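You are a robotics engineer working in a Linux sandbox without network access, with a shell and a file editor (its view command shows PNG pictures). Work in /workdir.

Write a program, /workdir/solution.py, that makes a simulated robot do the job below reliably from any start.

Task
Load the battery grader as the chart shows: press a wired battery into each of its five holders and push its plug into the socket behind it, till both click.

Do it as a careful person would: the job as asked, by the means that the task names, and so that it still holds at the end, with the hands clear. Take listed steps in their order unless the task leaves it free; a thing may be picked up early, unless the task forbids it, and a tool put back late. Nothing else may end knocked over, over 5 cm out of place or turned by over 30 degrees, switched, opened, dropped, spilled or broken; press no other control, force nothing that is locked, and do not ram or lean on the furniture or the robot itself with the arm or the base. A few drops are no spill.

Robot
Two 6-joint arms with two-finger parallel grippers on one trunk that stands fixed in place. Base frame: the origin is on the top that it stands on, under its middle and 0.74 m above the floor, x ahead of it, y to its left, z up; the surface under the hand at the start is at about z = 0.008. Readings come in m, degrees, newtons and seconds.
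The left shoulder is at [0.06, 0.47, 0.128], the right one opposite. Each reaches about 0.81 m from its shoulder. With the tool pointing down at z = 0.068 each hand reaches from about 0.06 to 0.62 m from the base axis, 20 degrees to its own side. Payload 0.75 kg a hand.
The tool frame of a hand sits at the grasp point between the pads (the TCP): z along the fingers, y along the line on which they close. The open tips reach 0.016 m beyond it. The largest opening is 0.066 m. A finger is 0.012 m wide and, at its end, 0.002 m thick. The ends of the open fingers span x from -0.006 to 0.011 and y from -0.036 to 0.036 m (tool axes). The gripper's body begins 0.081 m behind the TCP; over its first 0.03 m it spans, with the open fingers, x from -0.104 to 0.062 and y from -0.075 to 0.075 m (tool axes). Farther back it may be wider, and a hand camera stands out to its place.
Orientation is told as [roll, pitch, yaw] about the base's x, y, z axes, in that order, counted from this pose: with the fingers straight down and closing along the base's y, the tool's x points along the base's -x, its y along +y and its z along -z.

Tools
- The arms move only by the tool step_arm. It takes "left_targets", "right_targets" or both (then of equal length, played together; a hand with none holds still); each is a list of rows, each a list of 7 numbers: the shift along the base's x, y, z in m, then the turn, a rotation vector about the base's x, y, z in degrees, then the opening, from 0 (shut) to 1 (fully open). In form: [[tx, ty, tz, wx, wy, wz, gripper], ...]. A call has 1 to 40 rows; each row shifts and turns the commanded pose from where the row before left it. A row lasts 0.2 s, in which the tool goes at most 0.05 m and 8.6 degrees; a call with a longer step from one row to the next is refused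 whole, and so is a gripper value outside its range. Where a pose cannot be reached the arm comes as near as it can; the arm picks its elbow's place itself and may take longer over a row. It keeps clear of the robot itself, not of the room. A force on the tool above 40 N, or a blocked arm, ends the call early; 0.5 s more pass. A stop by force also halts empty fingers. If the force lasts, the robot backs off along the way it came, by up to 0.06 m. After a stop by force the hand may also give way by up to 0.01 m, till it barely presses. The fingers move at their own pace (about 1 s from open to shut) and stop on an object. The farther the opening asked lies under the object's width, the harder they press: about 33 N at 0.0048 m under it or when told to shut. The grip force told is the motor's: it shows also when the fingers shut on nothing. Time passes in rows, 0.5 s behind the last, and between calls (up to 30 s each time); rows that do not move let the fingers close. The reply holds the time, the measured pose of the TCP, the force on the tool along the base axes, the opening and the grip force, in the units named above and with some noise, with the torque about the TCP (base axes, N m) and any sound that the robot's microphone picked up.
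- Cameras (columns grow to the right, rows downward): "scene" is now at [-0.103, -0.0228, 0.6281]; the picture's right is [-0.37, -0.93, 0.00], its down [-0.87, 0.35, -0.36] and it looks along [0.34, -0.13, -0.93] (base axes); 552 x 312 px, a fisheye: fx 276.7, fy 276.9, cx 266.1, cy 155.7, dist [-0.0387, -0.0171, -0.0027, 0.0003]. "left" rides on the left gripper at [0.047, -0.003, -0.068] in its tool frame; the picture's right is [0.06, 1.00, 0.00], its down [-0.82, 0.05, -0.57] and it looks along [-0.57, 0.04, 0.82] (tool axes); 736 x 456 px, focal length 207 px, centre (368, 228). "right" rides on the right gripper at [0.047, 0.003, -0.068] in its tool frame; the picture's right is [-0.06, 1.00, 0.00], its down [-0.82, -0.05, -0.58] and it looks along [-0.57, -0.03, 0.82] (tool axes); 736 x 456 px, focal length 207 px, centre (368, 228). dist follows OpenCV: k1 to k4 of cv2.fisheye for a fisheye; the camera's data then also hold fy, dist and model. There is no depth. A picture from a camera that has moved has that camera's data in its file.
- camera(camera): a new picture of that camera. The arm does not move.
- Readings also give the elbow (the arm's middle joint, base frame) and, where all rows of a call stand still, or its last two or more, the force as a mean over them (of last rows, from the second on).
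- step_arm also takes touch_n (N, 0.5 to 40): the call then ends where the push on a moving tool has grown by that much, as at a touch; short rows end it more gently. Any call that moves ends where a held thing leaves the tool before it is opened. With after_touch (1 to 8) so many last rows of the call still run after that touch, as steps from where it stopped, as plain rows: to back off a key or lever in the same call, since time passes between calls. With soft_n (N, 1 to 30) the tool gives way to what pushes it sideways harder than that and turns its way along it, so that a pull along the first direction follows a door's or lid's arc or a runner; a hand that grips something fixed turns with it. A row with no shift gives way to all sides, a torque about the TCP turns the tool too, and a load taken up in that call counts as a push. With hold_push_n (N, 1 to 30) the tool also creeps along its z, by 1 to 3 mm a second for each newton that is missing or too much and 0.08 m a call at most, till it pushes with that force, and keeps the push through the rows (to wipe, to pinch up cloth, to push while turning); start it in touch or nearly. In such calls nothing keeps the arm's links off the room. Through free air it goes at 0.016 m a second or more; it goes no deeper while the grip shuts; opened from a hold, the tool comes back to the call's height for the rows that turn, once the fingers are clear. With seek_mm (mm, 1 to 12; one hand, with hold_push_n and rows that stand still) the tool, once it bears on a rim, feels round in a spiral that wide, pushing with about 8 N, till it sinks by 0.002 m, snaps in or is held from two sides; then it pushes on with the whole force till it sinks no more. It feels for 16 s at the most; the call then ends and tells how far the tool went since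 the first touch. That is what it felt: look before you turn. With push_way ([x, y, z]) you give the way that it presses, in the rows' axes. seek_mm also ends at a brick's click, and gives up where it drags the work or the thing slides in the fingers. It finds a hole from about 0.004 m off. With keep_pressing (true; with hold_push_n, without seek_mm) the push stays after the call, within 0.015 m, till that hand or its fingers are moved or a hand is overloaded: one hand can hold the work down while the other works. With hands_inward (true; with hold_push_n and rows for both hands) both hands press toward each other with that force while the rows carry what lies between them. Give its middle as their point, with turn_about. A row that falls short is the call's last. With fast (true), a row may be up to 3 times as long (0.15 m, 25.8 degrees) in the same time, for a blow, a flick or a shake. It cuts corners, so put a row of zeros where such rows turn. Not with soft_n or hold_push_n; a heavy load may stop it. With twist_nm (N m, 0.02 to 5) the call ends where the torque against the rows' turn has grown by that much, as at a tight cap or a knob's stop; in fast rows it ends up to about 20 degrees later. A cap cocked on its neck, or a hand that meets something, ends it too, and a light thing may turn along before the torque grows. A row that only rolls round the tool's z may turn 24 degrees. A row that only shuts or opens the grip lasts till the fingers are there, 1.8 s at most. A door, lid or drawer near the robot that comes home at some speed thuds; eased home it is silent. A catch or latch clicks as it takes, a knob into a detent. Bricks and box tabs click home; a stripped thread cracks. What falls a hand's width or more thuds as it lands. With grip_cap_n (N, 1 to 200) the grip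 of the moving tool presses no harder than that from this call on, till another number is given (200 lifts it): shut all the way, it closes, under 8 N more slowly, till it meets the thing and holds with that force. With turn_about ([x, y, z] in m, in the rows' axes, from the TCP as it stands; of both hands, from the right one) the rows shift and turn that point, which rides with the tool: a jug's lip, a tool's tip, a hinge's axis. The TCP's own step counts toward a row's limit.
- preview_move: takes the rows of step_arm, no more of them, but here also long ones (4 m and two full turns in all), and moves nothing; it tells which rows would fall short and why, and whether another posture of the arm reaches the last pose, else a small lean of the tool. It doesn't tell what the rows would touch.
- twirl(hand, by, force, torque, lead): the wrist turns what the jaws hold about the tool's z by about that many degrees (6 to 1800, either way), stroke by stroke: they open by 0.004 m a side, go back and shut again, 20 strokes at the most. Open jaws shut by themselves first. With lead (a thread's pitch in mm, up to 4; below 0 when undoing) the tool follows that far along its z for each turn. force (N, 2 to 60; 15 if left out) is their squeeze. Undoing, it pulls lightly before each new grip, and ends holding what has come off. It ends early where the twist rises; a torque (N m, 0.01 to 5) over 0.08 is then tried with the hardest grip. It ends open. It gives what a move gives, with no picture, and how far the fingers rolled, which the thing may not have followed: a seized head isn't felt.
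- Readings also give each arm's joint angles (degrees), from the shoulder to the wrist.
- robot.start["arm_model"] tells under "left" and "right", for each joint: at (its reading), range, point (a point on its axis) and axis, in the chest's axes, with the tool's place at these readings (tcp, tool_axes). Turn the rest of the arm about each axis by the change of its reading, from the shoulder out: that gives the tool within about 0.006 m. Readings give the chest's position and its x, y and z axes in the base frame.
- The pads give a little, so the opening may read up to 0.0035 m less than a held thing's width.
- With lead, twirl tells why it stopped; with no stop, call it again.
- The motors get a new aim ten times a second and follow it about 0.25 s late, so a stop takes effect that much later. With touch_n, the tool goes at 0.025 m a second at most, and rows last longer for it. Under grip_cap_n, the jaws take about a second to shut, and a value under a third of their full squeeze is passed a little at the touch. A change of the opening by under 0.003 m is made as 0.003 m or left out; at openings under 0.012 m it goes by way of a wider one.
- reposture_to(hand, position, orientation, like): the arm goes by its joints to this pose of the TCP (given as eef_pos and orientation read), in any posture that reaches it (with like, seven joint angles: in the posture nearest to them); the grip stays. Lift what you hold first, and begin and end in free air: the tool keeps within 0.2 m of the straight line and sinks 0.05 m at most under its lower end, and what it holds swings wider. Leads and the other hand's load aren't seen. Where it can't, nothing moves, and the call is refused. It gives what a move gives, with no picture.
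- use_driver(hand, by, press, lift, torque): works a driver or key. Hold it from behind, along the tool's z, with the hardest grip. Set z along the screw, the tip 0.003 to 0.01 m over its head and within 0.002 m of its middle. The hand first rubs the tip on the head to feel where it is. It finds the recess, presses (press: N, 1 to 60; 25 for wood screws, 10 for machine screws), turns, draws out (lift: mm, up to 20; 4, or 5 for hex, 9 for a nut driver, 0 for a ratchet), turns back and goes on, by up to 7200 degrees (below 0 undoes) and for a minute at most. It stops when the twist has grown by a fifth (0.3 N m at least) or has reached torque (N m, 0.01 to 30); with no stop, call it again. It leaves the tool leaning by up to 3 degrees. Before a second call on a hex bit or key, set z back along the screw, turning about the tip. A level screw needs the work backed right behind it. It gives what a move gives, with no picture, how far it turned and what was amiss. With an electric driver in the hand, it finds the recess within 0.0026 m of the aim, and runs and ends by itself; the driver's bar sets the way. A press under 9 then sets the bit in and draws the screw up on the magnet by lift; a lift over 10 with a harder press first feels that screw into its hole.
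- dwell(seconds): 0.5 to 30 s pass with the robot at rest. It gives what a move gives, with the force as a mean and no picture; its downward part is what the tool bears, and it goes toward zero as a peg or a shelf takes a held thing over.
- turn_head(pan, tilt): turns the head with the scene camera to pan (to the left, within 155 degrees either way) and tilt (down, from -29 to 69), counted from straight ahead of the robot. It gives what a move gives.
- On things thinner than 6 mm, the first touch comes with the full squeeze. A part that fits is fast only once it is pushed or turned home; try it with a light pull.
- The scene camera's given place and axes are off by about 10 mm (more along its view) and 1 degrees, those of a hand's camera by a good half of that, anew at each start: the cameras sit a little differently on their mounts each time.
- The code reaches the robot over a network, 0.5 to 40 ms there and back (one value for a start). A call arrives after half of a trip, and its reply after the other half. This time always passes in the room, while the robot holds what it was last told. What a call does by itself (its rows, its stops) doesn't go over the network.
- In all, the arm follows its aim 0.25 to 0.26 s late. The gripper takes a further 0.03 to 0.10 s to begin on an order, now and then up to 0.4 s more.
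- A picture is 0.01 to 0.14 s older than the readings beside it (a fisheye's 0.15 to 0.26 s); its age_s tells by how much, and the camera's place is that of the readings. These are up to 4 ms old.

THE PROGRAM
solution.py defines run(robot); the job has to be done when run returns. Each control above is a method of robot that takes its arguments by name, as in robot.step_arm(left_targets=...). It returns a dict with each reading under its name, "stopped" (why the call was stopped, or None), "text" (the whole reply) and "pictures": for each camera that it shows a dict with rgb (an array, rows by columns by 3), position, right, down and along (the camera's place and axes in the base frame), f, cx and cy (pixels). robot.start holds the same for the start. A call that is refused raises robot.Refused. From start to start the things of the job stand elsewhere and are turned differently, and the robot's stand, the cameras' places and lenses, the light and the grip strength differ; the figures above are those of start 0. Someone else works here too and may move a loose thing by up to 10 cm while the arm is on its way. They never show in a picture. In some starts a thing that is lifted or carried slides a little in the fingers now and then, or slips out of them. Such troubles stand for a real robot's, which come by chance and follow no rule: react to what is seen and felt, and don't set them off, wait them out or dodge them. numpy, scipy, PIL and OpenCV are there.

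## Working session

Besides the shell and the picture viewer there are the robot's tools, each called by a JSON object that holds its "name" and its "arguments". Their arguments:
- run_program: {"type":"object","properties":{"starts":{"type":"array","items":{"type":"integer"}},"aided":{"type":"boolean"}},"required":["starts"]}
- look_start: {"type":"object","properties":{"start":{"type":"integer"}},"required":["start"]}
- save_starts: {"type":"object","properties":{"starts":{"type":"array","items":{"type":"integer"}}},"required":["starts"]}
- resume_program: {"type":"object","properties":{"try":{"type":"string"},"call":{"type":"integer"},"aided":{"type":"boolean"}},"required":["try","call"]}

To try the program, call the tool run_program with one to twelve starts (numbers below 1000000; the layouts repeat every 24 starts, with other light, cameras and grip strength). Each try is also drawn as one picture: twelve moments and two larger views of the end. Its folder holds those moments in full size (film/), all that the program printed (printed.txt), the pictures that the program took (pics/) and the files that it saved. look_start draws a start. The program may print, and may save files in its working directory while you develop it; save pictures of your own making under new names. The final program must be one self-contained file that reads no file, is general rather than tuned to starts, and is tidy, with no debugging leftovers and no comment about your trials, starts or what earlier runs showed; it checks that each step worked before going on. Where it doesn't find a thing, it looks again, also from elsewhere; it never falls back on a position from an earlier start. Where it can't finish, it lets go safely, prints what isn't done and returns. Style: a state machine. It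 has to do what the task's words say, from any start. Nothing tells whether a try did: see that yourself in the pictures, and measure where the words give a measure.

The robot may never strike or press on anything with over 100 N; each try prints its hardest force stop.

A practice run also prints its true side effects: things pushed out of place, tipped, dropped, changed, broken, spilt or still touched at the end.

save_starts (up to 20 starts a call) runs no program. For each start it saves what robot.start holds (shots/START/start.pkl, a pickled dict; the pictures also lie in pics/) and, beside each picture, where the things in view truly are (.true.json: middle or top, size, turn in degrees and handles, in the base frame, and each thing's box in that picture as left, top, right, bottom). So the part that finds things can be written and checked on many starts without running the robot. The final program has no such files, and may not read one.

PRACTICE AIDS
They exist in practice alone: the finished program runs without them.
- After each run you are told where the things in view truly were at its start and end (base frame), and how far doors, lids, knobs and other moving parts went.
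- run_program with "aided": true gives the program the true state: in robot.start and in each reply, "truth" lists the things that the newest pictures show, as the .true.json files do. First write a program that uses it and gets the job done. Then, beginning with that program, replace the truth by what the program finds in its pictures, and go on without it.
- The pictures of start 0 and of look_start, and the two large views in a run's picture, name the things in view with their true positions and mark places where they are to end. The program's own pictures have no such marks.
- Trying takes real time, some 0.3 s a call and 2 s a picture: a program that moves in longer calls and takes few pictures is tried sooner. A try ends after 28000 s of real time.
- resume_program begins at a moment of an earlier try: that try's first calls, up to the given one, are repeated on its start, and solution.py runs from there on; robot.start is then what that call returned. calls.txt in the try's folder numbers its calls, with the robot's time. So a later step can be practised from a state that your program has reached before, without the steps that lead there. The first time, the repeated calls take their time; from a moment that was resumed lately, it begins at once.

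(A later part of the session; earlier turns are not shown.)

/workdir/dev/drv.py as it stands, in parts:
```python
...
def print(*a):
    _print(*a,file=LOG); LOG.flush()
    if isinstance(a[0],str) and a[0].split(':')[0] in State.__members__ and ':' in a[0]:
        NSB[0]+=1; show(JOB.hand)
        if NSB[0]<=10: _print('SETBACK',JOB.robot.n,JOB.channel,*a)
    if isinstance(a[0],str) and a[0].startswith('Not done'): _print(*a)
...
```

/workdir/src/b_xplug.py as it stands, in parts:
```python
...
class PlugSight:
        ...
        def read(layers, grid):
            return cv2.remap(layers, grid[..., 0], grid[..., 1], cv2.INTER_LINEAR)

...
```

```bash
cd /workdir; sed -n 420,801p src/e_job.py
```

```text
        self.loose.remove(battery)
        self.take(self.hands[battery.side])
        note("chose", pp(battery.pose), battery.tail().round(3), "->", self.channel, [(i, j) for i, a in enumerate(known) for j, b in enumerate(known) if a is not b and a.lies_under(b)])
        self.bad_spots.append(battery.pose)
        tries = self.troubles_at(battery)
        return State.FETCH if tries % 3 == 0 or battery.tucked() and tries < 3 else State.PICK_CELL

    def open_strip(self):
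        """The near end of a strip of bench beside the grader that is clear of the robot, the chart and the other batteries."""
        hand = self.hand
        others = [apply(other.spot, np.outer((-1, 0, 1), CELL_HALF * AHEAD)) for other in self.loose]
        others = np.vstack([np.empty((0, 3))] + others + [other.lead for other in self.loose if other.lead is not None])
        shoulder = apply(hand.stand, hand.chain.shoulder)[:2]

        def room(end):
            along, across = (others[:, :2] - end).T
            free = np.min(np.abs(across[np.abs(along - 0.13) < 0.17]), initial=0.05)
            return min(free, np.linalg.norm(end - shoulder) - 0.18, abs(shoulder[1]) + 0.07 - abs(end[1]))

        return max((np.array([x, SIDES[hand.side] * y]) for x, least in ((-0.09, 0.26), (0.04, 0.35))
                    for y in np.arange(least, 0.44, 0.02)), key=room)

    def fetch(self):
        """Lift a battery by its lead, which pulls that straight, and lay it out on open bench."""
        need(self.channel not in self.plugged, "a battery whose plug is in cannot be taken")
        hand, lead = self.hand, self.battery.lead
        x, y = self.open_strip()

        def routes(tool, _):
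            start, angles = apply(tool, TIP), tool_angles(tool)
            for share in (1, 0.5, 0):
                yield [tip_pose((*(start + min(t, share) * (lead[0] - start))[:2], z), *(angles + t * ((0, 35 * DEG, 0) - angles)))
                       for t, z in ((0, start[2] + 0.02), (0.5, 0.11), (1, 0.16), (1, TOWING[0][1]))
                       ] + [tip_pose((x + ahead, y, z), 0, min(3 * z, 35 * DEG)) for ahead, z in TOWING]

        route = self.pinch_lead([hand], self.battery.views, lead, routes)
        need(hand.move(*route, pace=0.012), "the battery is caught")
        self.failures["battery"] += 1
        self.release(0.024)
        return State.SURVEY

    def holding(self, cell, held):
        """The tool pose that has the battery at `cell`, rolled about its axis as far as the reach demands."""
        tools = [cell @ pose(rot((-SIDES[self.hand.side] * roll * DEG, 0, 0))) @ inv(held) for roll in range(0, 45, 3)]
        return next((tool for tool in tools if self.hand.stretch(tool) < 0.95), tools[-1])

    def laying_path(self, grasp, held):
        """Tool poses that lift a battery till its lead hangs free, set its plug on top of the grader and end over the holder.

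        A battery whose plug is in already stays low.
        """
        seat = seat_pose(self.channel)
        path = [self.holding(pitched(shifted(seat, x=x, z=z), pitch * DEG), held) for x, z, pitch in LAYING]
        return [shifted(grasp, z=0.04)] + path[-2:] if self.channel in self.plugged else [shifted(grasp, z=LIFT)] + path

    def pick_cell(self):
        hand, cell = self.hand, self.battery.pose
        self.rise(hand)
        hand.opening = 0.04
        for roll, tilt in product((0, 20, -20), (15, 25, 5, -10)):
            hold = tip_pose(CELL_HOLD, 0, tilt * DEG, roll * DEG)
            grasp, held = cell @ hold, squared(inv(hold))
            path = [shifted(grasp, z=0.12), grasp] + self.laying_path(grasp, held) + [self.holding(seat_pose(self.channel), held)]
            if is_clear(shifted(grasp, z=0.015), 0.03) and hand.reaches(*path):
                break
        else:
            return State.FETCH
        need(hand.move(shifted(grasp, z=0.12), shifted(grasp, z=0.04)), "the way to the battery is blocked")
        for opening in (0.034, 0.028):
            seen = self.see_cell(hand.look(), cell, 0.02, (cell[2, 3],))
            need(seen is not None and distance(seen, cell) < 0.02 and seen[:3, 0] @ cell[:3, 0] > 0.95,
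                 "the battery is no longer where it was")
            cell, hand.opening = seen, opening
            hand.settle(shifted(cell @ hold, z=0.02), 1.5 * MM, 3)
        self.take_hold(cell @ hold, CELL_GRIP)
        self.held = squared(inv(hand.tool()) @ cell)
        return State.CARRY_CELL

    def carry_cell(self):
        hand = self.hand
        path = self.laying_path(hand.tool(), self.held)
        for poses, pace in ((path[:1], 0.012), (path[1:2], 0.025), (path[2:], 0.015)):
            need(hand.move(*poses, pace=pace), "the way to the holder is blocked")
            need(self.holds(CELL_GRIP), "the battery has slipped out")
        return State.PRESS_CELL

    def press_cell(self):
        hand, seat = self.hand, shifted(seat_pose(self.channel), x=1 * MM)  # the arm swings back as it presses
        for _ in range(2):
            self.see_held_cell()
            hand.move(shifted(self.holding(seat, self.held), z=0.024), pace=0.015)
            self.see_held_cell()
            target, middle = self.holding(seat, self.held), self.held[:3, 3]
            need(hand.approach(shifted(target, z=0.012), middle, DOWN, 0.008), "the battery does not get over its holder")
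            if hand.press(target, middle, DOWN, CELL_FORCES):
                self.seated[self.channel] = self.battery
                self.failures["battery"] = 0
                self.release(0.03)
                return State.PLAN
            self.failures["holder", self.channel] += 1
            hand.move(shifted(target, z=0.03), pace=0.015)
        raise Setback("the battery did not click into its holder")

    def check_cell(self):
        """See that a battery is still in its holder, and down at both ends."""
        self.channel = self.goal
        seat = seat_pose(self.channel)
        self.take(self.hands_for(seat)[0])
        views = self.look_at(seat[:3, 3], STEEP[::2])
        need(views, "the holder cannot be looked at")
        spread = [1e-4, 10 * DEG, 0.3 * DEG, 2 * MM, 0.2 * MM, 5 * MM]
        fits = [Fit(view, cell_outline, view.camera, seat, spread, (12, 6, 3, 2)) for view in views]
        cell = nudged(seat, np.mean([fit.step for fit in fits], axis=0))
        rise = cell[2, 3] + abs(cell[2, 0]) * CELL_HALF - seat[2, 3]
        note("seat", pp(inv(seat) @ cell), [fit.count for fit in fits], round(rise / MM, 1))
        if max(fit.count for fit in fits) < 32 or distance(cell, seat) > 4 * MM:
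            del self.seated[self.channel]
            raise Setback("the battery has left its holder")
        if rise > 3.5 * MM:
            self.mending = self.holding(cell, inv(tip_pose(CELL_HOLD, 0, 15 * DEG))), CELL_GRIP, DOWN
            return State.MEND
        return State.CHECK_PLUG if self.channel in self.plugged else State.FIND_PLUG

    # The plugs.

    def swing(self, tool, point, length, end):
        """Tool poses that lift a held point of the lead, unwind it over the lead's root, and lay it out to `end`.

        A lead that strays into the lanes of others goes high, over their leads.
        """
        root = apply(seat_pose(self.channel), CELL_HALF * AHEAD)
        start, ways = apply(tool, point) - root, np.diff(self.lead[:int(length / LEAD_STEP):3], axis=0)
        angles, final = tool_angles(tool), tool_angles(end)
        angles[0] = np.unwrap(np.r_[0, np.arctan2(ways[:, 1], ways[:, 0]), angles[0]])[-1]
        passed = np.vstack([AHEAD, self.lead[3:int(length / LEAD_STEP)] - root, start])
        bearing = np.unwrap(np.arctan2(passed[:, 1], passed[:, 0]))[-1]
        strays = np.abs(np.clip(self.lead[:, 1], CHANNEL_Y[-1], CHANNEL_Y[0]) - root[1]).max() > LANE
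        summit = length * np.array((0.38, 0, 0.7) if strays else (0.7, 0, 0.46))
        path = [shifted(tool, *(-0.006 * unit(start[:2])), 0.012)]
        for t in np.linspace(1, 0, int(max(abs(angles[0]), abs(bearing)) / 0.5) + 2):
            turn = tip_pose(root, *(final + t * (angles - final)))[:3, :3]
            path.append(pose(turn, root + rot((0, 0, t * bearing)) @ summit - turn @ point))
        return path + [end]

    def plugging_path(self, hand, plug, held):
        """Tool poses that bring a plug to the front of its socket.

        It comes in from the top of the grader and a little askew, so that the lead bows away from the middle.
        """
        y, side = CHANNEL_Y[self.channel], 1 if self.channel < 3 else -1
        top, *way = [pitched(flat_pose((x, y + side * aside, z), side * yaw * DEG), pitch * DEG) @ inv(held) for x, aside, z, yaw, pitch in PLUGGING]
        on_top = plug[0, 3] > PANEL_X - 0.01 and abs(plug[1, 3] - y) < LANE and plug[2, 3] > TOP_Z and plug[0, 0] > 0.5
        lift = [shifted(plug, -0.006, 0, 0.012) @ inv(held)] if on_top else self.swing(plug @ inv(held), held[:3, 3], LEAD_LENGTH, top)
        return list(map(hand.leaning, lift + way))

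    def find_plug(self):
        """Follow a seated battery's lead to its plug."""
        seat, home = seat_pose(self.channel), socket_pose(self.channel)
        self.take(self.hands_for(home)[0])
        curled = self.seated[self.channel].tail()[0] < 0.12
        self.views = self.look_at((0.05, seat[1, 3], PLATE_Z), STEEP) if curled else self.look_at((0.15, seat[1, 3], TOP_Z), SLANT)
        need(len(self.views) > 1, "the lead cannot be looked at")
        for stations in (None, STEEP, SLANT):
            if stations:
                self.views += self.look_at(self.lead[-1], stations)
            traces = self.follow_lead(self.views, seat, [seat_pose(other) for other in self.seated if abs(other - self.channel) == 1])
            self.plug, score, self.lead = locate_plug(self.views, traces)
            note("plug", len(self.views), pp(self.plug), round(score))
            keep("plug", self.plug, self.views)
            if np.linalg.norm(apply(self.plug, NOSE_TIP) - apply(home, PLUG_NOSE[0] * AHEAD)) < 4 * MM and self.plug[0, 0] > 0.95:
                return State.CHECK_PLUG
            if score > (55 if stations is None else 42) and belongs(self.views, self.plug, self.lead):
                return State.RELAY if self.failures["in a row", self.goal] > 1 else State.PICK_PLUG
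        self.plug, self.lead = None, traces[0][0]
        return State.RELAY

    def relay(self):
        """Lay a lead whose plug cannot be taken straight ahead, up to the top of the grader."""
        root = apply(seat_pose(self.channel), CELL_HALF * AHEAD)
        self.failures["in a row", self.goal] = 0

        def routes(tool, length):
            for height, tilt in product((0.048, 0.06), (20, 0, 35)):
                place = root + 0.91 * length * unit(np.array([0.11, 0, height]))
                yield self.swing(tool, TIP - (0, 0, 0.005), length, tip_pose(place, 0, tilt * DEG))

        route = self.pinch_lead(self.hands_for(socket_pose(self.channel)), self.views, self.lead, routes)
        need(self.hand.move(*route[:-1], pace=0.012) and self.hand.move(route[-1], pace=0.008), "the lead is caught")
        self.failures[self.goal] += 1
        self.release(0.024)
        return State.CHECK_CELL if self.failures[self.goal] < TRIES else State.PLAN

    def roll_cell(self):
        """Roll a battery in its holder, which turns its plug flat by way of the lead."""
        seat, angle = seat_pose(self.channel), twist(self.plug)
        hand, hold = self.hands_for(seat)[0], tip_pose((0.002, 0, -0.001), 0, 22 * DEG)
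        rolls = [roll for roll in np.arange(-21, 22, 3) * DEG if hand.stretch(rolled(seat, roll) @ hold) < 0.96]
        rolls = sorted(rolls, key=abs)[:round(abs(angle) / (3 * DEG)) + 1]
        tools = [rolled(seat, roll) @ hold for roll in sorted(rolls, key=lambda roll: -angle * roll)]
        self.failures["roll", self.channel] += 1
        if len(tools) > 2 and self.come_near(hand, tools[0], 0.025, tools[1:]):
            hand.find_grader(hand.look())
            self.take_hold(tools[0], CELL_GRIP)
            hand.move(*tools[1::2], tools[-1])
            self.press_home(DOWN)
            self.release(0.025)
        return State.CHECK_CELL

    def come_to_plug(self):
        """Bring a hand close to the best grasp on the plug that it can carry on from. Gives that grasp, or None."""
        home = socket_pose(self.channel)
        for (plug, angles), hand in product(plug_grasps(self.plug), self.hands_for(home)):
            hold = plug_hold(plug, angles)
            grasp, held = plug @ hold, squared(inv(hold))
            path = self.plugging_path(hand, grasp @ held, held)
            if (is_clear(grasp, 0.021, self.plugged) and can_carry(hand, [grasp] + path) and hand.can_link([home @ inv(held)])
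                    and self.come_near(hand, grasp, 0.03, path)):
                return plug, angles, hold
        return None

    def see_plug(self, guess, doubt):
        """The pose of the plug before the open fingers."""
        view = self.hand.look()
        self.hand.find_grader(view)
        plug, score = fit_plug(sights_of([view], (2, 1.3, 0.8)), guess, np.r_[5 * DEG, doubt, 5 * DEG, [1.5 * MM] * 3])
        note("pregrasp", pp(plug), round(score))
        keep("pregrasp", plug, [view])
        need(score > 12, "the plug is no longer where it was")
        return plug

    def pick_plug(self):
        for _ in range(2):
            if self.plug[2, 3] > TOP_Z and abs(twist(self.plug)) > 20 * DEG and self.failures["roll", self.channel] < 6:
                return State.ROLL_CELL
            grasp = self.come_to_plug()
            if grasp is None:
                return State.RELAY
            guess, angles, hold = grasp
            self.plug = self.see_plug(guess, 10 * DEG)
            askew = angles[::2].any() and np.linalg.norm(between(guess, self.plug)[:3]) > 10 * DEG
            if not askew and self.hand.can_link([self.plug @ hold]):
                break
        hand = self.hand
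        hand.opening = 0.022
        for _ in range(3):
            hand.settle(drawn_back(self.plug @ hold, 0.008), 1 * MM, 4)
            guess, self.plug = self.plug, self.see_plug(self.plug, 5 * DEG)
            if np.linalg.norm(apply(self.plug @ hold, TIP) - apply(guess @ hold, TIP)) < 2.5 * MM:
                break
        plug = self.plug
        deeper = plug_hold(plug, angles)
        self.take_hold(plug @ (hold if deeper is None else deeper), PLUG_GRIP)
        note("width", hand.value("width"), (angles / DEG).round(), (apply(inv(plug), hand.tip()) / MM).round(1))
        self.held = squared(inv(hand.tool()) @ plug)
        return State.CARRY_PLUG

    def carry_plug(self):
        hand = self.hand
        *over, front = self.plugging_path(hand, hand.tool() @ self.held, self.held)
        need(hand.move(*over, pace=0.012) and hand.settle(over[-1], 4 * MM, 3) and hand.move(front, pace=0.012),
             "the way to the socket is blocked")
        self.held, self.touches = self.see_held_plug().pose, 0
        return State.TOUCH_PANEL

    def nose_at(self, depth, height=0):
        """The tool pose that has the plug's nose that deep in the panel and that far over the socket's middle."""
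        return shifted(socket_pose(self.channel), x=PLUG_BODY[1, 0] - NOSE_TIP[0] + depth, z=height) @ inv(self.held)

    def touch_panel(self):
        """A picture tells only along which ray the plug's tip lies; a light touch over the socket tells how far.

        The tip counts as seen only before the plain yellow between the hole and the mark's upper edge.
        """
        hand, nose = self.hand, apply(self.held, NOSE_TIP)
        self.touches += 1
        need(self.touches < 5, "the plug does not click into its socket")
        need(hand.approach(self.nose_at(-0.003, 0.0047), nose, AHEAD, 0.010), "the plug does not get to the panel")
        hand.press(self.nose_at(0.005, 0.0047), nose, AHEAD, TOUCH_FORCES, stay=True)
        fit = self.see_held_plug()
        on_yellow = np.count_nonzero(fit.matched[:, 9] == SHADED_YELLOW) >= 8
        held = fit.pose if on_yellow else pitched(self.held, 6 * DEG)
        eye, edge = apply(hand.tool(), hand.mount[:3, 3]), apply(hand.tool() @ held, PLUG_NOSE[1] * (1, 0, 1))
        shift = (edge - eye) * (PANEL_X - edge[0]) / (edge - eye)[0]
        note("touch", (shift / MM).round(1), round(((edge + shift)[2] - SOCKET_Z) / MM, 1))
        self.held = shifted(held, *(hand.tool()[:3, :3].T @ shift))
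        hand.relax()
        need(np.linalg.norm(shift) < 0.007, "the plug does not touch the panel where it should")
        need(is_clear(self.nose_at(0.003), 0.011), "the fingers hold the plug too near to its nose")
        return State.PUSH_PLUG if on_yellow and (edge + shift)[2] > SOCKET_Z + 4.4 * MM else State.TOUCH_PANEL

    def push_plug(self):
        hand, nose = self.hand, apply(self.held, NOSE_TIP)
        need(hand.approach(self.nose_at(-0.001), nose, AHEAD, 0.012), "the plug does not get to its socket")
        if not hand.press(self.nose_at(0.007), nose, AHEAD, PLUG_FORCES, entered=6.3 * MM):
            hand.move(self.nose_at(-0.012), pace=0.01)
            self.held = self.see_held_plug().pose
            return State.TOUCH_PANEL
        self.plugged.add(self.channel)
        self.failures[self.goal] = min(self.failures[self.goal], TRIES - 3)
        self.release(0.022)
        return State.PLAN

    def check_plug(self):
        """See from above that a plug is all the way in its socket."""
        home = socket_pose(self.channel)
        views = self.look_at(home[:3, 3], OVERHEAD)
        need(views, "the socket cannot be looked at")
        gap, score = plug_gap(views, home)
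        note("gap", gap / MM, round(score), [plug_gap([view], home)[0] / MM for view in views])
        keep("home", home, views)
        if score < -5 * len(views):
            self.plugged.discard(self.channel)
        need(score > 8 * len(views), "the plug is not seen in its socket")
        self.plugged.add(self.channel)
        if gap > 3 * MM:
            self.mending = shifted(home, x=-gap) @ tip_pose((0.007, 0, -0.0045), 0, 30 * DEG), PLUG_GRIP, AHEAD
            return State.MEND
        self.checked.add(self.channel)
        return State.PLAN

    # Setbacks, and the end.

    def mend(self):
        """Take hold of a battery or a plug that stands a little out of its place, and press it home."""
        hand, (tool, widths, way) = self.hand, self.mending
        opening = widths[0] + 0.013
        self.checked.clear()
        need(self.come_near(hand, tool, opening, []), "it is out of reach")
        hand.find_grader(hand.look())
        self.take_hold(tool, widths)
        self.press_home(way)
        self.failures[self.goal] += 1
        self.release(opening)
        return State.PLAN

    def finish(self):
        for hand in self.hands.values():
            self.park(hand)
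        for channel in sorted(set(CHANNELS) - self.checked):
            lack = ("has no battery" if channel not in self.seated else "is not plugged in" if channel not in self.plugged
                    else "could not be confirmed by sight")
            print(f"Not done: CH {channel + 1} {lack}.")

    def let_go(self):
        """Set down what the hand holds, a battery on its holder or on the bench and a plug on top of the grader, and draw back."""
        hand = self.hand
        hand.relax()
        if self.held is not None and self.holds(CELL_GRIP):
            place = self.holding(shifted(seat_pose(self.channel), z=0.008), self.held)
            if np.linalg.norm(apply(place, TIP) - hand.tip()) > 0.04 and self.channel not in self.plugged:
                place = flat_pose((*self.open_strip() + (0.03, 0), CELL_R + 0.001), 0) @ inv(self.held)
                self.rise(hand, LIFT)
                hand.move(*(shifted(place, x=x, z=z) for x, z in ((0.1, LIFT), (0.08, 0.12), (0, 0.02))), pace=0.02)
            hand.settle(place, 1.5 * MM, 3)
        elif self.held is not None and self.holds(PLUG_GRIP):
            y = CHANNEL_Y[self.channel]
            way = [pitched(flat_pose((x, y, z), 0), pitch * DEG) @ inv(self.held)
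                   for x, z, pitch in ((0.085, 0.04, 0), (0.09, 0.075, 10), (0.147, 0.074, 20))]
            hand.move(*way, pace=0.012)
            hand.settle(way[-1], 3 * MM, 2)
        elif hand.opening == 0 and self.goal == "battery":
            hand.move(tip_pose((*hand.tip()[:2], ground(hand.tip(), 0.05) + 0.03)), pace=0.015)
        self.release(max(hand.opening, 0.028))
        self.rise(hand)

    def step(self, state):
        """Run one state, and give the next."""
        try:
            return getattr(self, state.name.lower())()
        except (Setback, self.robot.Refused) as trouble:
            print(f"{state.name}: {trouble}")
            self.failures.update([self.goal, ("in a row", self.goal)])
            self.let_go()
            if self.goal == "setup":
                return State.FIND_GRADER if self.failures["setup"] < TRIES else State.FINISH
            return State.PLAN


def run(robot):
    job, state = Job(robot), State.FIND_GRADER
    while state is not None:
        state = job.step(state)
```

```bash
cd /workdir; cat src/b_xplug.py; cat dev/x_dev.py dev/drv.py dev/lg.sh dev/res.py; cat /tmp/exp.py
```

```text
def plug_samples():
    """Points on the plug's edges (place, direction, both faces' normals) and on its faces."""
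    edges, faces, axes = [], [], np.eye(3)
    for box in (PLUG_BODY, PLUG_NOSE):
        middle, half = box.mean(axis=0), (box[1] - box[0]) / 2
        for a, b, c in ((0, 1, 2), (1, 2, 0), (2, 0, 1)):
            run, first, second = axes[[a, b, c]] * half
            count = round(half[a] / (1.3 * MM))
            for u, v in ((1, 1), (1, -1), (-1, 1), (-1, -1)):
                corner = middle + u * first + v * second
                if box is PLUG_BODY or corner[0] > box[0, 0] + MM:
                    edges += [np.r_[corner + t * run, axes[a], u * axes[b], v * axes[c]]
                              for t in 0.7 * np.linspace(-1, 1, count)]
                inward = (0.5 * (u * first + v * second) + (box is PLUG_NOSE and a > 0) * axes[0] * 1.2 * MM)
                faces += [middle + side * run + inward for side in (1, -1)]
    return np.array(edges, np.float32), np.array(faces, np.float32)


PLUG_EDGES, PLUG_FACES = plug_samples()
PLUG_CORNERS = np.array([corner for box in (PLUG_BODY, PLUG_NOSE) for corner in product(*box.T)])
PLUG_TAIL = np.float32([(-1, 0, 0), (-2.5, 0, 0), (-4, 0, 0)]) * MM


def unhidden(points, eyes, front=np.inf):
    """For each eye, which of the points in the plug's frame the plug does not hide, nor a socket beyond `front`."""
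    rays = 1 / (eyes[:, None] - points + 1e-9)
    free = points[:, 0] < front
    for low, high in np.float32([PLUG_BODY, PLUG_NOSE]):
        near, far = (low + 1e-5 - points) * rays, (high - 1e-5 - points) * rays
        free = free & (np.maximum(np.minimum(near, far).max(axis=2), 0) > np.maximum(near, far).min(axis=2))
    return free


class PlugSight:
    """Tells how well poses of a plug agree with one picture."""

    def __init__(self, view, blur):
        self.view = view
        white = np.percentile(grey(view.smooth), 90)
        level = cv2.GaussianBlur(view.rgb[..., 1:].mean(axis=2), (0, 0), blur) / white
        self.slopes = np.dstack(np.gradient(level)[::-1]).astype(np.float32) * blur
        colour = np.maximum(np.abs(redness(view.smooth)), np.abs(blueness(view.smooth) + 0.07))
        pale = np.clip((grey(view.smooth) / white - 0.2) / 0.15, 0, 1) * np.clip((0.25 - colour) / 0.1, 0, 1)
        lead = lead_odds(view)[..., 1]
        plain = ~view.cover & (ndimage.maximum_filter(lead, 5) <= 0)
        self.layers = np.dstack([pale, lead, ~view.cover, plain]).astype(np.float32)

    def scores(self, turns, places, front=np.inf):
        camera = self.view.camera
        eyes = np.einsum("nij,ni->nj", turns, camera[:3, 3] - places).astype(np.float32)
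        turns, places = camera[:3, :3].T @ turns, (places - camera[:3, 3]) @ camera[:3, :3]

        def project(points):
            return np.clip(self.view.pixels(points @ turns.transpose(0, 2, 1) + places[:, None]), -9, 9999).astype(np.float32)

        def read(layers, grid):
            return cv2.remap(layers, grid[..., 0], grid[..., 1], cv2.INTER_LINEAR)

        points = PLUG_EDGES[:, :3]
        grid = project(points)
        run = project(points + MM * PLUG_EDGES[:, 3:6]) - grid
        size = np.linalg.norm(run, axis=2) + 1e-6
        slope = read(self.slopes, grid)
        across = np.abs(slope[..., 0] * run[..., 1] - slope[..., 1] * run[..., 0]) / size
        along = np.abs(np.sum(slope * run, axis=2)) / size
        rays = unit(eyes[:, None] - points)
        facing = np.minimum(*(np.sum(rays * PLUG_EDGES[:, i:i + 3], axis=2) for i in (6, 9)))
        weight = unhidden(points, eyes, front) * read(self.layers, grid)[..., 3] * np.where(facing > 0, np.minimum(facing / 0.3, 1), 1)
        total = np.sum(weight * size * (np.log((across + 0.008) / (along + 0.008)) + 0.3 * np.log1p(across / 0.008) - 0.4), axis=1)
        total *= np.maximum(places[:, 2], 0.05) / (self.view.focal[0] * MM)
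        grid = project(PLUG_FACES)
        pale, _, open_, _ = read(self.layers, grid).transpose(2, 0, 1)
        rough = np.log1p(np.linalg.norm(read(self.slopes, grid), axis=2) / 0.03)
        total -= np.sum(unhidden(PLUG_FACES, eyes, front) * open_ * (3 * (1 - pale) + rough), axis=1)
        return total + 2 * np.sum(unhidden(PLUG_TAIL, eyes) * read(self.layers, project(PLUG_TAIL))[..., 1], axis=1)


def fit_plug(sights, guess, spread, count=900):
    """The plug's pose that suits the pictures best, by a cross-entropy search, and its score.

    `sights` holds the pictures at each blur. `spread` is the doubt of the guess: turns about the
    plug's middle and shifts, in its own axes. A steep pose counts less, as it is mostly the mirror image of a flatter one.
    """
    random = np.random.default_rng(0)
    middle = PLUG_BODY.mean(axis=0)
    steps = random.normal(size=(3 * count, 6))
    for blur, pictures in sights.items():
        for _ in range(3):
            turns = Rotation.from_rotvec(steps[:, :3] * spread[:3]).as_matrix()
            places = apply(guess, middle + steps[:, 3:] * spread[3:] - turns @ middle)
            turns = guess[:3, :3] @ turns
            steepness = np.maximum(np.abs(turns[:, 2, 0]) - 0.55, 0) / 0.07
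            scores = sum(sight.scores(turns, places) - steepness ** 2 for sight in pictures)
            depths = sinking(PLUG_CORNERS @ turns.transpose(0, 2, 1) + places[:, None])
            best = np.argsort(np.sum(steps ** 2, axis=1) + len(pictures) * (depths / MM) ** 2 - scores)[:40]
            elite = steps[best]
            scatter = random.multivariate_normal(np.zeros(6), np.cov(elite.T) / 3 + (0.04 * blur) ** 2 * np.eye(6), count)
            steps = np.vstack([elite, elite[np.arange(count) % 40] + scatter])
    return pose(turns[best[0]], places[best[0]]), scores[best[0]]


def sights_of(views, blurs):
    return {blur: [PlugSight(view, blur) for view in views] for blur in blurs}


def plug_gap(views, home):
    """How far a plug stands out of its socket, and its score."""
    gaps = np.arange(-3, 10, 0.5) * MM
    places = apply(home, np.array(list(product(-gaps, (-0.6 * MM, 0, 0.6 * MM), (0,)))))
    turns = np.tile(home[:3, :3], (len(places), 1, 1))
    scores = sum(PlugSight(view, 1).scores(turns, places, PLUG_NOSE[0, 0] + MM / 10).reshape(-1, 3).max(axis=1) for view in views)
    return gaps[np.argmax(scores)], scores.max()


def held_plug_outline(eye):
    """The edges of a plug between the fingers, seen from behind: its front before a socket's mark or hole, its rear, the lead's root."""
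    (long, wide, high), front = PLUG_BODY[1], PLUG_NOSE[1]
    if not unhidden(front[None] * (1, 0, 1), eye[None]).all():
        front = np.array([long, front[1], high])
    tip = front * (1, -0.75, 1), front * (1, 0.75, 1), DOWN
    segments = [(*tip, SHADED_YELLOW, 14), (*tip, DARK, 8), (ROOT_CORNER * (1, -0.64, 1), ROOT_CORNER * (1, 0.64, 1), -DOWN, DARK, 6)]
    for side in (1, -1):
        segments += [((long, side * 0.83 * wide, high), (long, side * 0.89 * wide, high), DOWN, SHADED_YELLOW, 2),
                     ((0, side * wide, -0.4 * high), (0, side * wide, 0.8 * high), (0, side, 0), WHITE, 5),
                     ((0, -0.75 * wide, high), (0, 0.75 * wide, high), side * DOWN, DARK, 5),
                     (ROOT_CORNER * (1, side, -0.4), ROOT_CORNER * (1, side, -2), (0, side, 0), DARK, 3)]
    return sampled(segments)


def fit_held_plug(view, mount, guess):
    """The fit of a plug between the fingers that finds the most edges and strays least from a guess in the tool frame."""
    def score(fit):
        return fit.count - np.linalg.norm(between(guess, fit.pose).reshape(2, 3), axis=1) @ (0.25 / DEG, 0.8 / MM)

    spread = [1 * DEG, 4 * DEG, 1 * DEG, 1 * MM, 0.5 * MM, 1.5 * MM]
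    starts = [pitched(guess, pitch * DEG) @ pose(None, (x * MM, 0, z * MM))
              for x, z in ((0, 0), (2, 1.5), (-2, -1.5), (4, 3), (-4, -3), (-7, -3)) for pitch in range(-24, 24, 8)]
    return max((Fit(view, held_plug_outline, mount, start, spread, (5, 3, 2), PLUG_BODY.mean(axis=0)) for start in starts), key=score)


def locate_plug(views, traces):
    """The pose and score of the plug at the far end of a lead, and the trace that leads to it."""
    lead = traces[0][0]
    around = apply(pointing(lead[-1], lead[-1] - lead[-6]), MM * GRID[::6] * (7, 5, 5) + (0.008, 0, 0))
    views = sorted(views, key=lambda view: np.linalg.norm(view.camera[:3, 3] - lead[-1]) - view.shows(around).mean())[:3]
    coarse, fine = sights_of(views, (1.6,)), sights_of(views, (1.3, 0.8))
    spread = np.r_[25 * DEG, 16 * DEG, 16 * DEG, 3 * MM, 2 * MM, 2 * MM]
    leads = [lead[:-2], lead[:-4]] + [trace[0] for trace in traces[:5]]
    ends = [pointing(lead[-1], np.clip(unit(lead[-1] - lead[-4]), (-1, -1, -0.2), (1, 1, 0.4))) for lead in leads]
    fits = [(*fit_plug(coarse, rolled(end, roll * DEG), spread, 250), lead) for lead, end in zip(leads, ends) for roll in (0, 60, -60)]
    fits = [(*fit_plug(fine, plug, spread / 2, 500), lead) for plug, _, lead in sorted(fits, key=lambda fit: -fit[1])[:3]]
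    return max(fits, key=lambda fit: fit[1])


def belongs(views, plug, lead):
    """Whether a traced lead has the right length for this plug, and is the one that is found from the plug backward."""
    length = np.linalg.norm(np.diff(np.vstack([lead[:-3:3], plug[:3, 3]]), axis=0), axis=1).sum()
    back = trace_lead(views, reversed_pose(plug) @ pose(None, -CELL_HALF * AHEAD))[0][0]
    return abs(length - LEAD_LENGTH) < 0.013 and gaps_between(back[:30], lead).mean() < 0.02
import pickle,traceback,base64,zlib,time
np.set_printoptions(suppress=True,precision=4,linewidth=170)
class Logged:
    """dev: counts every call"""
    def __init__(s,robot,n=0): s.r=robot; s.start=robot.start; s.Refused=robot.Refused; s.n=n; s.last=robot.start; s.truth={}
    def __getattr__(s,name):
        f=getattr(s.r,name)
        def call(**k):
            out=f(**k); s.n+=1; s.last=out
            if name=='preview_move' and 'every row' not in out['text']: print('   preview',out['text'][:150])
            if name=='step_arm' and (out['stopped'] or 'out of reach' in out['text'] or 'heard' in out['text']):
                print('   [%d]'%s.n,[l[:160] for l in out['text'].split('\n') if l.startswith(('heard','stopped')) or 'out of reach' in l])
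            return out
        return call
def show(h,tag=''):
    T=h.tool(); print('  ',tag,h.side,'tip',(h.tip()/MM).round(1),'rot',(rotvec(T[:3,:3]@np.diag([-1.,1,-1]))/DEG).round(1),'F',h.force().round(1),'w',h.value('width'),'g',h.value('grasp_force'),'n',h.robot.n)
def pp(P): return '%s %s'%((P[:3,3]/MM).round(1),Rotation.from_matrix(P[:3,:3]).as_euler('ZYX',degrees=True).round(1))
def truth(h,name):
    return [dict(t,w=apply(h.stand,t['centre'])) for t in h.robot.last.get('truth',[]) if name in t['name']]
def packed(v,h): return dict(camera=v.camera,jpg=cv2.imencode('.jpg',v.rgb.astype(np.uint8),[1,98,cv2.IMWRITE_JPEG_SAMPLING_FACTOR,cv2.IMWRITE_JPEG_SAMPLING_FACTOR_444])[1].tobytes(),focal=v.focal,centre=v.centre,tool=h.tool(),width=h.value('width'),mount=h.mount,side=h.side,stand=h.stand,n=h.robot.n,truth=h.robot.last.get('truth'))
def near_truth(h,name,p):
    T=[t for t in truth(h,name) if np.linalg.norm(t['w']-p)<0.03]
    return min(T,key=lambda t:np.linalg.norm(t['w']-p)) if T else None
def trail(h,target,point,way,force):
    p=apply(h.tool(),point); out='%d:(%.1f %.1f %.1f|%.0f)'%(force@way,*((p-apply(target,point))/MM),-h.force()@way)
    t=near_truth(h,'wired battery',p) if way[2] else None
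    return out+('[%.1f %.1f %.1f]'%tuple((t['w']-apply(target,point))/MM) if t else '')
import copy
NSB=[0]; DATA=[]; JOB=None; SAVED={}; TRAIL=[]; STOP=None
LOG=open('log.txt','w'); _print=print
def print(*a):
    _print(*a,file=LOG); LOG.flush()
    if isinstance(a[0],str) and a[0].split(':')[0] in State.__members__ and ':' in a[0]:
        NSB[0]+=1; show(JOB.hand)
        if NSB[0]<=10: _print('SETBACK',JOB.robot.n,JOB.channel,*a)
    if isinstance(a[0],str) and a[0].startswith('Not done'): _print(*a)
def note(*a): print('   ',*a)
KEEP=('held','pinched','home','pregrasp','plug')
def keep(tag,P,views):
    if tag in KEEP: DATA.append((tag,P,[packed(v,JOB.hand) for v in views]))
def frozen(job,state):
    d={k:v for k,v in job.__dict__.items() if k not in('robot','hands','hand','loose','seated','battery','views')}
    N=lambda b:dict(b.__dict__,views=None); d['bats']=([dict(N(b),inspected=False) for b in job.loose],{k:N(b) for k,b in job.seated.items()},job.battery and N(job.battery))
    hs={}
    for s,h in job.hands.items():
        e={k:v for k,v in h.__dict__.items() if k not in('robot','chain','slack','last_fit')}
        e['reply']={k:v for k,v in h.reply.items() if k not in('pictures','truth')}
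        hs[s]=(e,copy.deepcopy(h.chain.__dict__),copy.deepcopy(h.slack.__dict__))
    return pickle.dumps((state.name,d,hs,job.hand.side))
def thawed(robot,blob):
    name,d,hs,side=pickle.loads(blob); job=Job(robot); lo,se,ba=d.pop('bats'); job.__dict__.update(d); job.hands={}
    def B(e): b=Battery(e['spot'],e['side']); b.__dict__.update(e); return b
    job.loose=[B(e) for e in lo]; job.seated={k:B(e) for k,e in se.items()}; job.battery=ba and B(ba)
    for s,(e,c,k) in hs.items():
        h=Hand.__new__(Hand); h.__dict__.update(e); h.robot=robot; h.chain=Chain.__new__(Chain); h.chain.__dict__.update(c); h.slack=Slack(); h.slack.__dict__.update(k); job.hands[s]=h
    job.hand=job.hands[side]; return job,State[name]
def run(robot):
    global JOB
    if 'RESUME' in globals():
        Hand.__init__=lambda s,*a:None
        JOB,state=thawed(Logged(robot,RESUME[0]),zlib.decompress(base64.b64decode(RESUME[1])))
    else: JOB,state=Job(Logged(robot)),State.FIND_GRADER
    job=JOB
    try:
        while state:
            print(state.name,job.robot.n,job.hand.side,job.channel); SAVED[job.robot.n]=frozen(job,state)
            if STOP and STOP(job,state): break
            state=job.step(state)
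    finally: pickle.dump(DATA,open('data.pkl','wb')); pickle.dump(SAVED,open('states.pkl','wb')); _print('seated',sorted(job.seated),'plugged',job.plugged)
_relax=Hand.relax
def relax(s):
    if TRAIL: note(' '.join(TRAIL)); TRAIL.clear()
    _relax(s)
Hand.relax=relax
#!/bin/sh
# usage: lg.sh run [from] [to] : short log
awk -v a="${2:-0}" -v b="${3:-99999}" '/^[A-Z_]+ [0-9]+ /{p=($2>=a && $2<=b)} p' /workdir/runs/$1/log.txt | grep -v -E '^    [0-9-]*:\(|^PLAN' | cut -c1-170
import pickle,zlib,base64,sys
b=pickle.load(open(f'/workdir/runs/{sys.argv[1]}/states.pkl','rb'))[int(sys.argv[2])]
open('/tmp/res.py','w').write('RESUME=(%d,%r)\n'%(int(sys.argv[2]),base64.b64encode(zlib.compress(b)).decode()))
_belongs=belongs
def belongs(views,plug,lead):
    out=_belongs(views,plug,lead)
    note('belongs',out,round(1000*np.linalg.norm(np.diff(np.vstack([lead[:-3:3], plug[:3, 3]]), axis=0), axis=1).sum()))
    return out
```

```bash
cd /workdir; ls runs | tail -60 | tr '\n' ' '; echo; awk '/^[A-Z_]+ [0-9]+ /{p=($2>=400 && $2<=640)} p' runs/066_start61/log.txt | cut -c1-330
```

```text
046_start12 046_start13 046_start21 046_start22 047_start21 048_start21 049_start21 050_start11 050_start13 050_start17 050_start21 050_start22 050_start3 050_start4 050_start6 051_start3 052_start13 053_start10 053_start15 053_start16 053_start18 053_start19 053_start20 053_start23 053_start5 053_start9 054_start23 055_start16 056_start20 057_start23 058_start34 059_start25 059_start26 059_start30 059_start31 059_start36 059_start37 059_start38 059_start41 059_start45 059_start46 060_start36 061_start36 062_start36 063_start36 064_start36 065_start36 066_start48 066_start51 066_start52 066_start55 066_start56 066_start57 066_start59 066_start60 066_start61 066_start64 066_start68 066_start71 068_start59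 
PICK_PLUG 403 left 0
    pregrasp [98.4 29.  26.9] [-82.6  43.8  20.7] 20
    pregrasp [100.5  32.8  26.2] [-87.1  33.5  10.4] 15
    width 0.0109 [ 0. 30.  0.] [ 9.4  3.7 -2.2]
CARRY_PLUG 416 right 0
    held plug [ 0.1 -0.5  0.2] [ 0.3 16.5 -0.1] [ 4  0  0  4 14] at [-28.8   1.8  19.1] [ 1.  16.2  1.2]
TOUCH_PANEL 421 right 0
    held plug [-0.   0.  -0.1] [ 0.   2.2 -0.1] [12  0  0  5 15] at [-4.   0.9  3.6] [0.4 2.6 0. ]
    touch [-3.1  0.2  0.6] 5.6
    0:(-6.7 1.6 -0.2|2) 0:(-5.5 1.3 -0.2|1) 0:(-4.4 0.9 -0.1|-0) 0:(-3.4 0.5 -0.4|1) 1:(-1.4 -0.3 -0.7|4) 2:(-1.3 0.0 -0.9|3) 3:(-1.3 0.8 -1.3|6)
PUSH_PLUG 438 right 0
   [472] ['stopped in row 2 (right hand): the arm was blocked; the commanded pose is now the measured one']
    0:(-7.3 1.2 1.5|0) 0:(-7.2 0.9 0.3|0) 1:(-6.8 1.1 -0.1|3) 3:(-6.9 1.1 -0.1|5) 6:(-6.2 0.3 -0.2|7) 10:(-6.0 0.1 -0.2|10) 13:(-5.9 0.1 -0.3|15) 16:(-5.8 0.0 -0.5|15) 19:(-5.9 0.0 -0.5|19)
    held plug [-0.1 -0.1 -1. ] [ 0.1  1.5 -0.1] [ 3  0  0  3 14] at [-19.9   2.    3.9] [-0.6  1.6  0.3]
TOUCH_PANEL 475 right 0
    held plug [ 0.1  0.1 -0. ] [-0.1  3.6  0.2] [12  0  0  4 15] at [-6.5  0.2  2.3] [0.5 3.4 0.6]
    touch [-0.6  0.   0.1] 3.3
    0:(-7.2 -0.0 0.2|-1) 0:(-6.2 -1.0 -1.7|2) 0:(-5.4 -1.2 -1.5|2) 0:(-4.9 -1.5 -1.9|1) 1:(-4.3 -0.8 -2.2|3) 2:(-4.4 -0.2 -2.3|5) 3:(-4.5 0.3 -2.2|4)
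TOUCH_PANEL 491 right 0
    held plug [-2.2  0.5 -5.6] [ -0.2 -14.3  -0. ] [15  0  0  9 15] at [-9.8  1.8 -1.2] [  0.  -14.    0.3]
    touch [ 4.1 -0.2 -0.4] 6.5
    0:(-6.6 -0.3 -0.0|3) 0:(-5.5 0.7 -0.3|3) 0:(-5.5 1.0 -0.4|2) 0:(-5.5 1.0 -0.4|1) 1:(-5.5 1.2 -0.5|4) 2:(-5.4 1.2 -0.5|6) 3:(-5.5 1.2 -0.6|6)
PUSH_PLUG 515 right 0
   [542] ['stopped in row 2 (right hand): the arm was blocked (hand on something outside); the commanded pose is now the measured one']
    0:(-7.4 0.9 0.0|3) 0:(-7.3 1.0 0.0|1) 1:(-6.8 1.3 0.1|2) 3:(-6.6 1.2 0.1|3) 6:(-5.7 1.1 -0.1|7) 10:(-5.6 1.0 -0.2|13) 13:(-4.8 0.6 -0.0|15) 16:(-4.9 0.5 -0.1|19) 19:(-4.9 0.5 -0.1|20)
    held plug [-0.4 -0.7  0.2] [0.4 2.  0. ] [14  0  0  5 14] at [-2.7 -1.7  0.5] [0.2 0.9 0.7]
TOUCH_PANEL 545 right 0
   [546] ['stopped in row 4 (right hand): the held thing left the tool; the commanded pose is now the measured one']
TOUCH_PANEL: the plug does not get to the panel
    right tip [ 93.4 132.9  45.9] rot [  0.1 -41.6  -0.2] F [ 0.5 -0.  -0.3] w 0.0 g 20.7 n 546
    clings [0.2271 0.8004]
    clings [0.     0.7957]
    clings [0.     0.1275]
PLAN 556 right 0
CHECK_CELL 556 right 0
    seat [ 1.2 -0.1  0.3] [0.  1.8 0. ] [51, 46] 1.3
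FIND_PLUG 563 left 0
    lead 3 0.5 0 [0.105 0.001 0.012]
    plug 3 [ 98.3 133.6  36.2] [-3.6  1.6  0.7] 68
CHECK_PLUG 573 left 0
    gap 4.0 72 [np.float64(4.0), np.float64(4.5)]
MEND 579 left 0
   [596] ['stopped in row 2 (left hand): the arm was blocked; the commanded pose is now the measured one']
    0:(-5.0 -0.0 0.0|2) 3:(-5.0 0.0 0.0|4) 7:(-5.0 0.1 0.0|7) 11:(-5.0 0.1 0.0|11) 15:(-4.9 0.1 0.1|14) 19:(-4.7 0.2 0.1|17) 23:(-4.1 0.5 0.3|23)
PLAN 599 left 0
CHECK_CELL 599 left 0
    seat [-0.1  0.   0.7] [-0.   3.1 -0. ] [50, 51] 2.4
FIND_PLUG 607 right 1
    lead 3 0.6 0 [0.151 0.067 0.037]
    plug 3 [141.2 129.8  65.2] [ -3.2  -4.6 -88. ] 66
    belongs True 141
PICK_PLUG 617 right 1
ROLL_CELL 617 right 1
    0:(-0.0 0.0 5.0|-2) 3:(-0.1 0.0 5.2|-0) 7:(-0.2 -0.1 5.2|3) 11:(-0.2 -0.1 5.2|5) 15:(-1.5 -0.1 4.6|5) 19:(-1.5 -0.1 4.8|9) 23:(-1.6 -0.2 4.7|12) 27:(-1.7 -0.3 4.7|14)
CHECK_CELL 635 right 1
    seat [-0.8  0.   3.2] [0.  3.9 0. ] [49, 53] 5.4
```

```bash
cd /workdir; cat > /tmp/st.py <<'E'
import re,glob
for f in sorted(glob.glob('runs/05[0-9]_*/log.txt')+glob.glob('runs/066*/log.txt')):
    L=open(f).read().split('\n'); out=[]
    for i,l in enumerate(L):
        if l.startswith('PUSH_PLUG '):
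            j=i+1; heard=blk=False; tr=None
            while j<len(L) and not re.match(r'^[A-Z_]+ \d+ ',L[j]):
                if 'heard' in L[j]: heard=True
                if 'blocked' in L[j]: blk=True
                if re.match(r'    0:\(',L[j]): tr=L[j]
                j+=1
            if tr:
                m=re.findall(r'(-?\d+):\(([-\d.]+) [-\d.]+ [-\d.]+\|(-?\d+)\)',tr)
                k=-2 if heard and not blk else -1
                out.append(('%s/%s'%(m[k][0],m[k][2]))+('' if heard else 'X')+('b' if blk else ''))
    print(f.split('/')[1],' '.join(out))
E
python3 /tmp/st.py; grep -h -o "heard: .*" runs/066*/log.txt | sort | uniq -c | sort -rn | head
```

```text
050_start11 
050_start13 
050_start17 
050_start21 
050_start22 
050_start3 
050_start4 
050_start6 
051_start3 22/29 19/21 13/14 22/27Xb 16/14 16/21
052_start13 13/12 19/22 19/24 13/11 22/25
053_start10 22/23 13/18 13/14 13/19 19/21 10/10
053_start15 16/19 13/10 19/17 16/19 22/19
053_start16 16/14 10/9 22/21 16/15 19/18
053_start18 22/20 13/17 16/25 10/11 16/14
053_start19 22/22 19/18 19/17 22/26 16/20
053_start20 13/13 16/16 22/26 16/13
053_start23 22/29b 19/20 22/22 19/17
053_start5 13/15 13/16 19/29X 16/17 16/23 22/23
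053_start9 16/16 22/20 13/13 16/17 19/19
054_start23 
055_start16 19/17 13/15 22/25 16/14 16/15
056_start20 19/27 22/20 22/25 16/14
057_start23 19/17 16/19 19/26 22/29 19/18
058_start34 16/17 22/21 13/19 13/11 22/27
059_start25 16/16 19/24 16/13 16/21 22/25b
059_start26 13/14 22/20 19/15 19/22 13/13
059_start30 13/14 19/14 19/16 19/20 13/20
059_start31 19/22
059_start36 13/16 13/12 13/11 22/20
059_start37 
059_start38 22/24 13/18 16/19 13/13 19/20
059_start41 19/18 22/31 13/15 19/23 16/20
059_start45 16/12 22/16b 19/14 22/24b 22/19
059_start46 19/20 13/15 22/28b 13/15 22/25
066_start48 22/23 13/13 19/22 13/14 19/23
066_start51 
066_start52 19/24 16/15 13/12 13/11 22/21
066_start55 19/23 16/14 13/14 16/19 16/14
066_start56 
066_start57 22/28 16/19 16/16 13/13 22/26
066_start59 
066_start60 16/18 19/23 13/15 19/19 16/14
066_start61 19/19Xb 19/20Xb 19/16 22/28 16/14 19/23
066_start64 
066_start68 10/10 16/14 19/15 19/19 16/17
066_start71 22/20b 13/15 19/31 10/9 19/18
     93 heard: snap']
      1 heard: snap', 'stopped in row 2 (left hand): the arm was blocked; the commanded pose is now the measured one']
```

```bash
cd /workdir; awk '/^[A-Z_]+ [0-9]+ /{p=($2>=1080)} p' runs/066_start61/log.txt | cut -c1-260
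```

```text
PICK_PLUG 1088 right 2
    pregrasp [127.3  -1.1  64.1] [ 10.2 -37.3 -12.7] 41
    pregrasp [127.4  -0.9  64.3] [  5.3 -39.4 -12.9] 40
    width 0.0109 [ 0. 30.  0.] [11.  -0.7 -5.4]
CARRY_PLUG 1100 right 2
    held plug [ 0.6 -0.  -0.1] [ 0.2  4.  -0.4] [17  0  0 10  2] at [-31.4   0.2   7.6] [0.1 4.4 0.3]
TOUCH_PANEL 1104 right 2
    held plug [ 0.1 -0.1 -0.1] [ 0.2 -0.5 -0.4] [20  0  0 10 18] at [-6.7  0.7  4.1] [ 0.7 -0.6 -0.8]
    touch [-0.3  0.   0.1] 6.8
    0:(-6.8 0.2 -0.1|1) 0:(-6.1 0.6 -0.1|1) 0:(-5.1 -0.0 -0.3|1) 0:(-4.8 0.1 -0.4|3) 1:(-4.8 0.4 -0.4|4) 2:(-4.8 0.6 -0.5|5) 3:(-4.9 1.1 -0.7|7)
PUSH_PLUG 1120 right 2
   [1138] ['heard: snap']
    0:(-7.7 0.7 0.4|2) 0:(-7.4 0.8 0.4|3) 1:(-7.3 0.6 0.4|3) 3:(-6.0 1.2 0.5|6) 6:(-6.1 1.2 0.4|11) 10:(-6.2 1.1 0.4|14) 13:(-5.4 0.5 0.2|13) 16:(-1.7 0.1 0.3|13) 19:(-0.2 0.1 0.2|23) 22:(-0.2 0.0 0.1|24)
PLAN 1142 right 2
CHECK_CELL 1142 right 2
    seat [ 1.2 -0.1  0.2] [-0.   1.8 -0. ] [51, 50] 1.2
CHECK_PLUG 1150 left 0
    gap 3.5 72 [np.float64(3.5), np.float64(3.5)]
MEND 1156 left 0
   [1172] ['stopped in row 2 (left hand): the arm was blocked; the commanded pose is now the measured one']
    0:(-5.0 -0.0 0.1|1) 3:(-5.1 -0.0 0.1|5) 7:(-5.1 0.0 0.2|10) 11:(-5.0 0.1 0.2|13) 15:(-5.0 0.1 0.2|17) 19:(-5.0 0.2 0.4|16) 23:(-4.9 0.2 0.5|26)
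PLAN 1175 left 0
CHECK_CELL 1175 left 0
    seat [ 1.5 -0.  -0.1] [0.1 2.1 0. ] [51, 49] 1.1
CHECK_PLUG 1182 left 0
    gap 3.5 81 [np.float64(3.5), np.float64(6.0)]
MEND 1188 left 0
   [1205] ['stopped in row 2 (left hand): the arm was blocked; the commanded pose is now the measured one']
    0:(-5.0 0.0 0.0|2) 3:(-5.0 0.0 0.0|7) 7:(-5.0 0.0 0.0|7) 11:(-5.0 0.0 0.0|12) 15:(-4.9 0.0 0.1|17) 19:(-4.9 -0.1 0.1|20) 23:(-3.4 -0.3 0.1|23)
PLAN 1208 left 0
CHECK_CELL 1208 left 0
    seat [ 1.4 -0.1 -0.1] [0.  1.9 0. ] [52, 50] 1.0
CHECK_PLUG 1215 left 0
    gap 2.5 78 [np.float64(2.5), np.float64(2.5)]
PLAN 1222 left 0
CHECK_CELL 1222 left 0
    seat [-1.3 -0.   0.5] [-0.   1.2 -0. ] [53, 52] 1.2
CHECK_PLUG 1230 right 1
    gap 2.5 56 [np.float64(2.5), np.float64(1.5)]
PLAN 1237 right 1
CHECK_CELL 1237 right 1
    seat [0.5 0.  0.4] [0.  2.4 0. ] [51, 52] 1.8
CHECK_PLUG 1243 right 2
    gap 0.5 71 [np.float64(0.5), np.float64(1.5)]
PLAN 1250 right 2
CHECK_CELL 1250 right 2
    seat [-0.1 -0.   0.3] [-0.   1.6 -0. ] [51, 51] 1.3
CHECK_PLUG 1256 right 3
    gap 1.0 94 [np.float64(1.0), np.float64(1.0)]
PLAN 1263 right 3
CHECK_CELL 1263 right 3
    seat [-0.2 -0.   0.3] [0.  2.5 0. ] [50, 51] 1.7
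CHECK_PLUG 1270 right 4
    gap 0.5 83 [np.float64(0.5), np.float64(1.0)]
PLAN 1277 right 4
FINISH 1277 right 4
```

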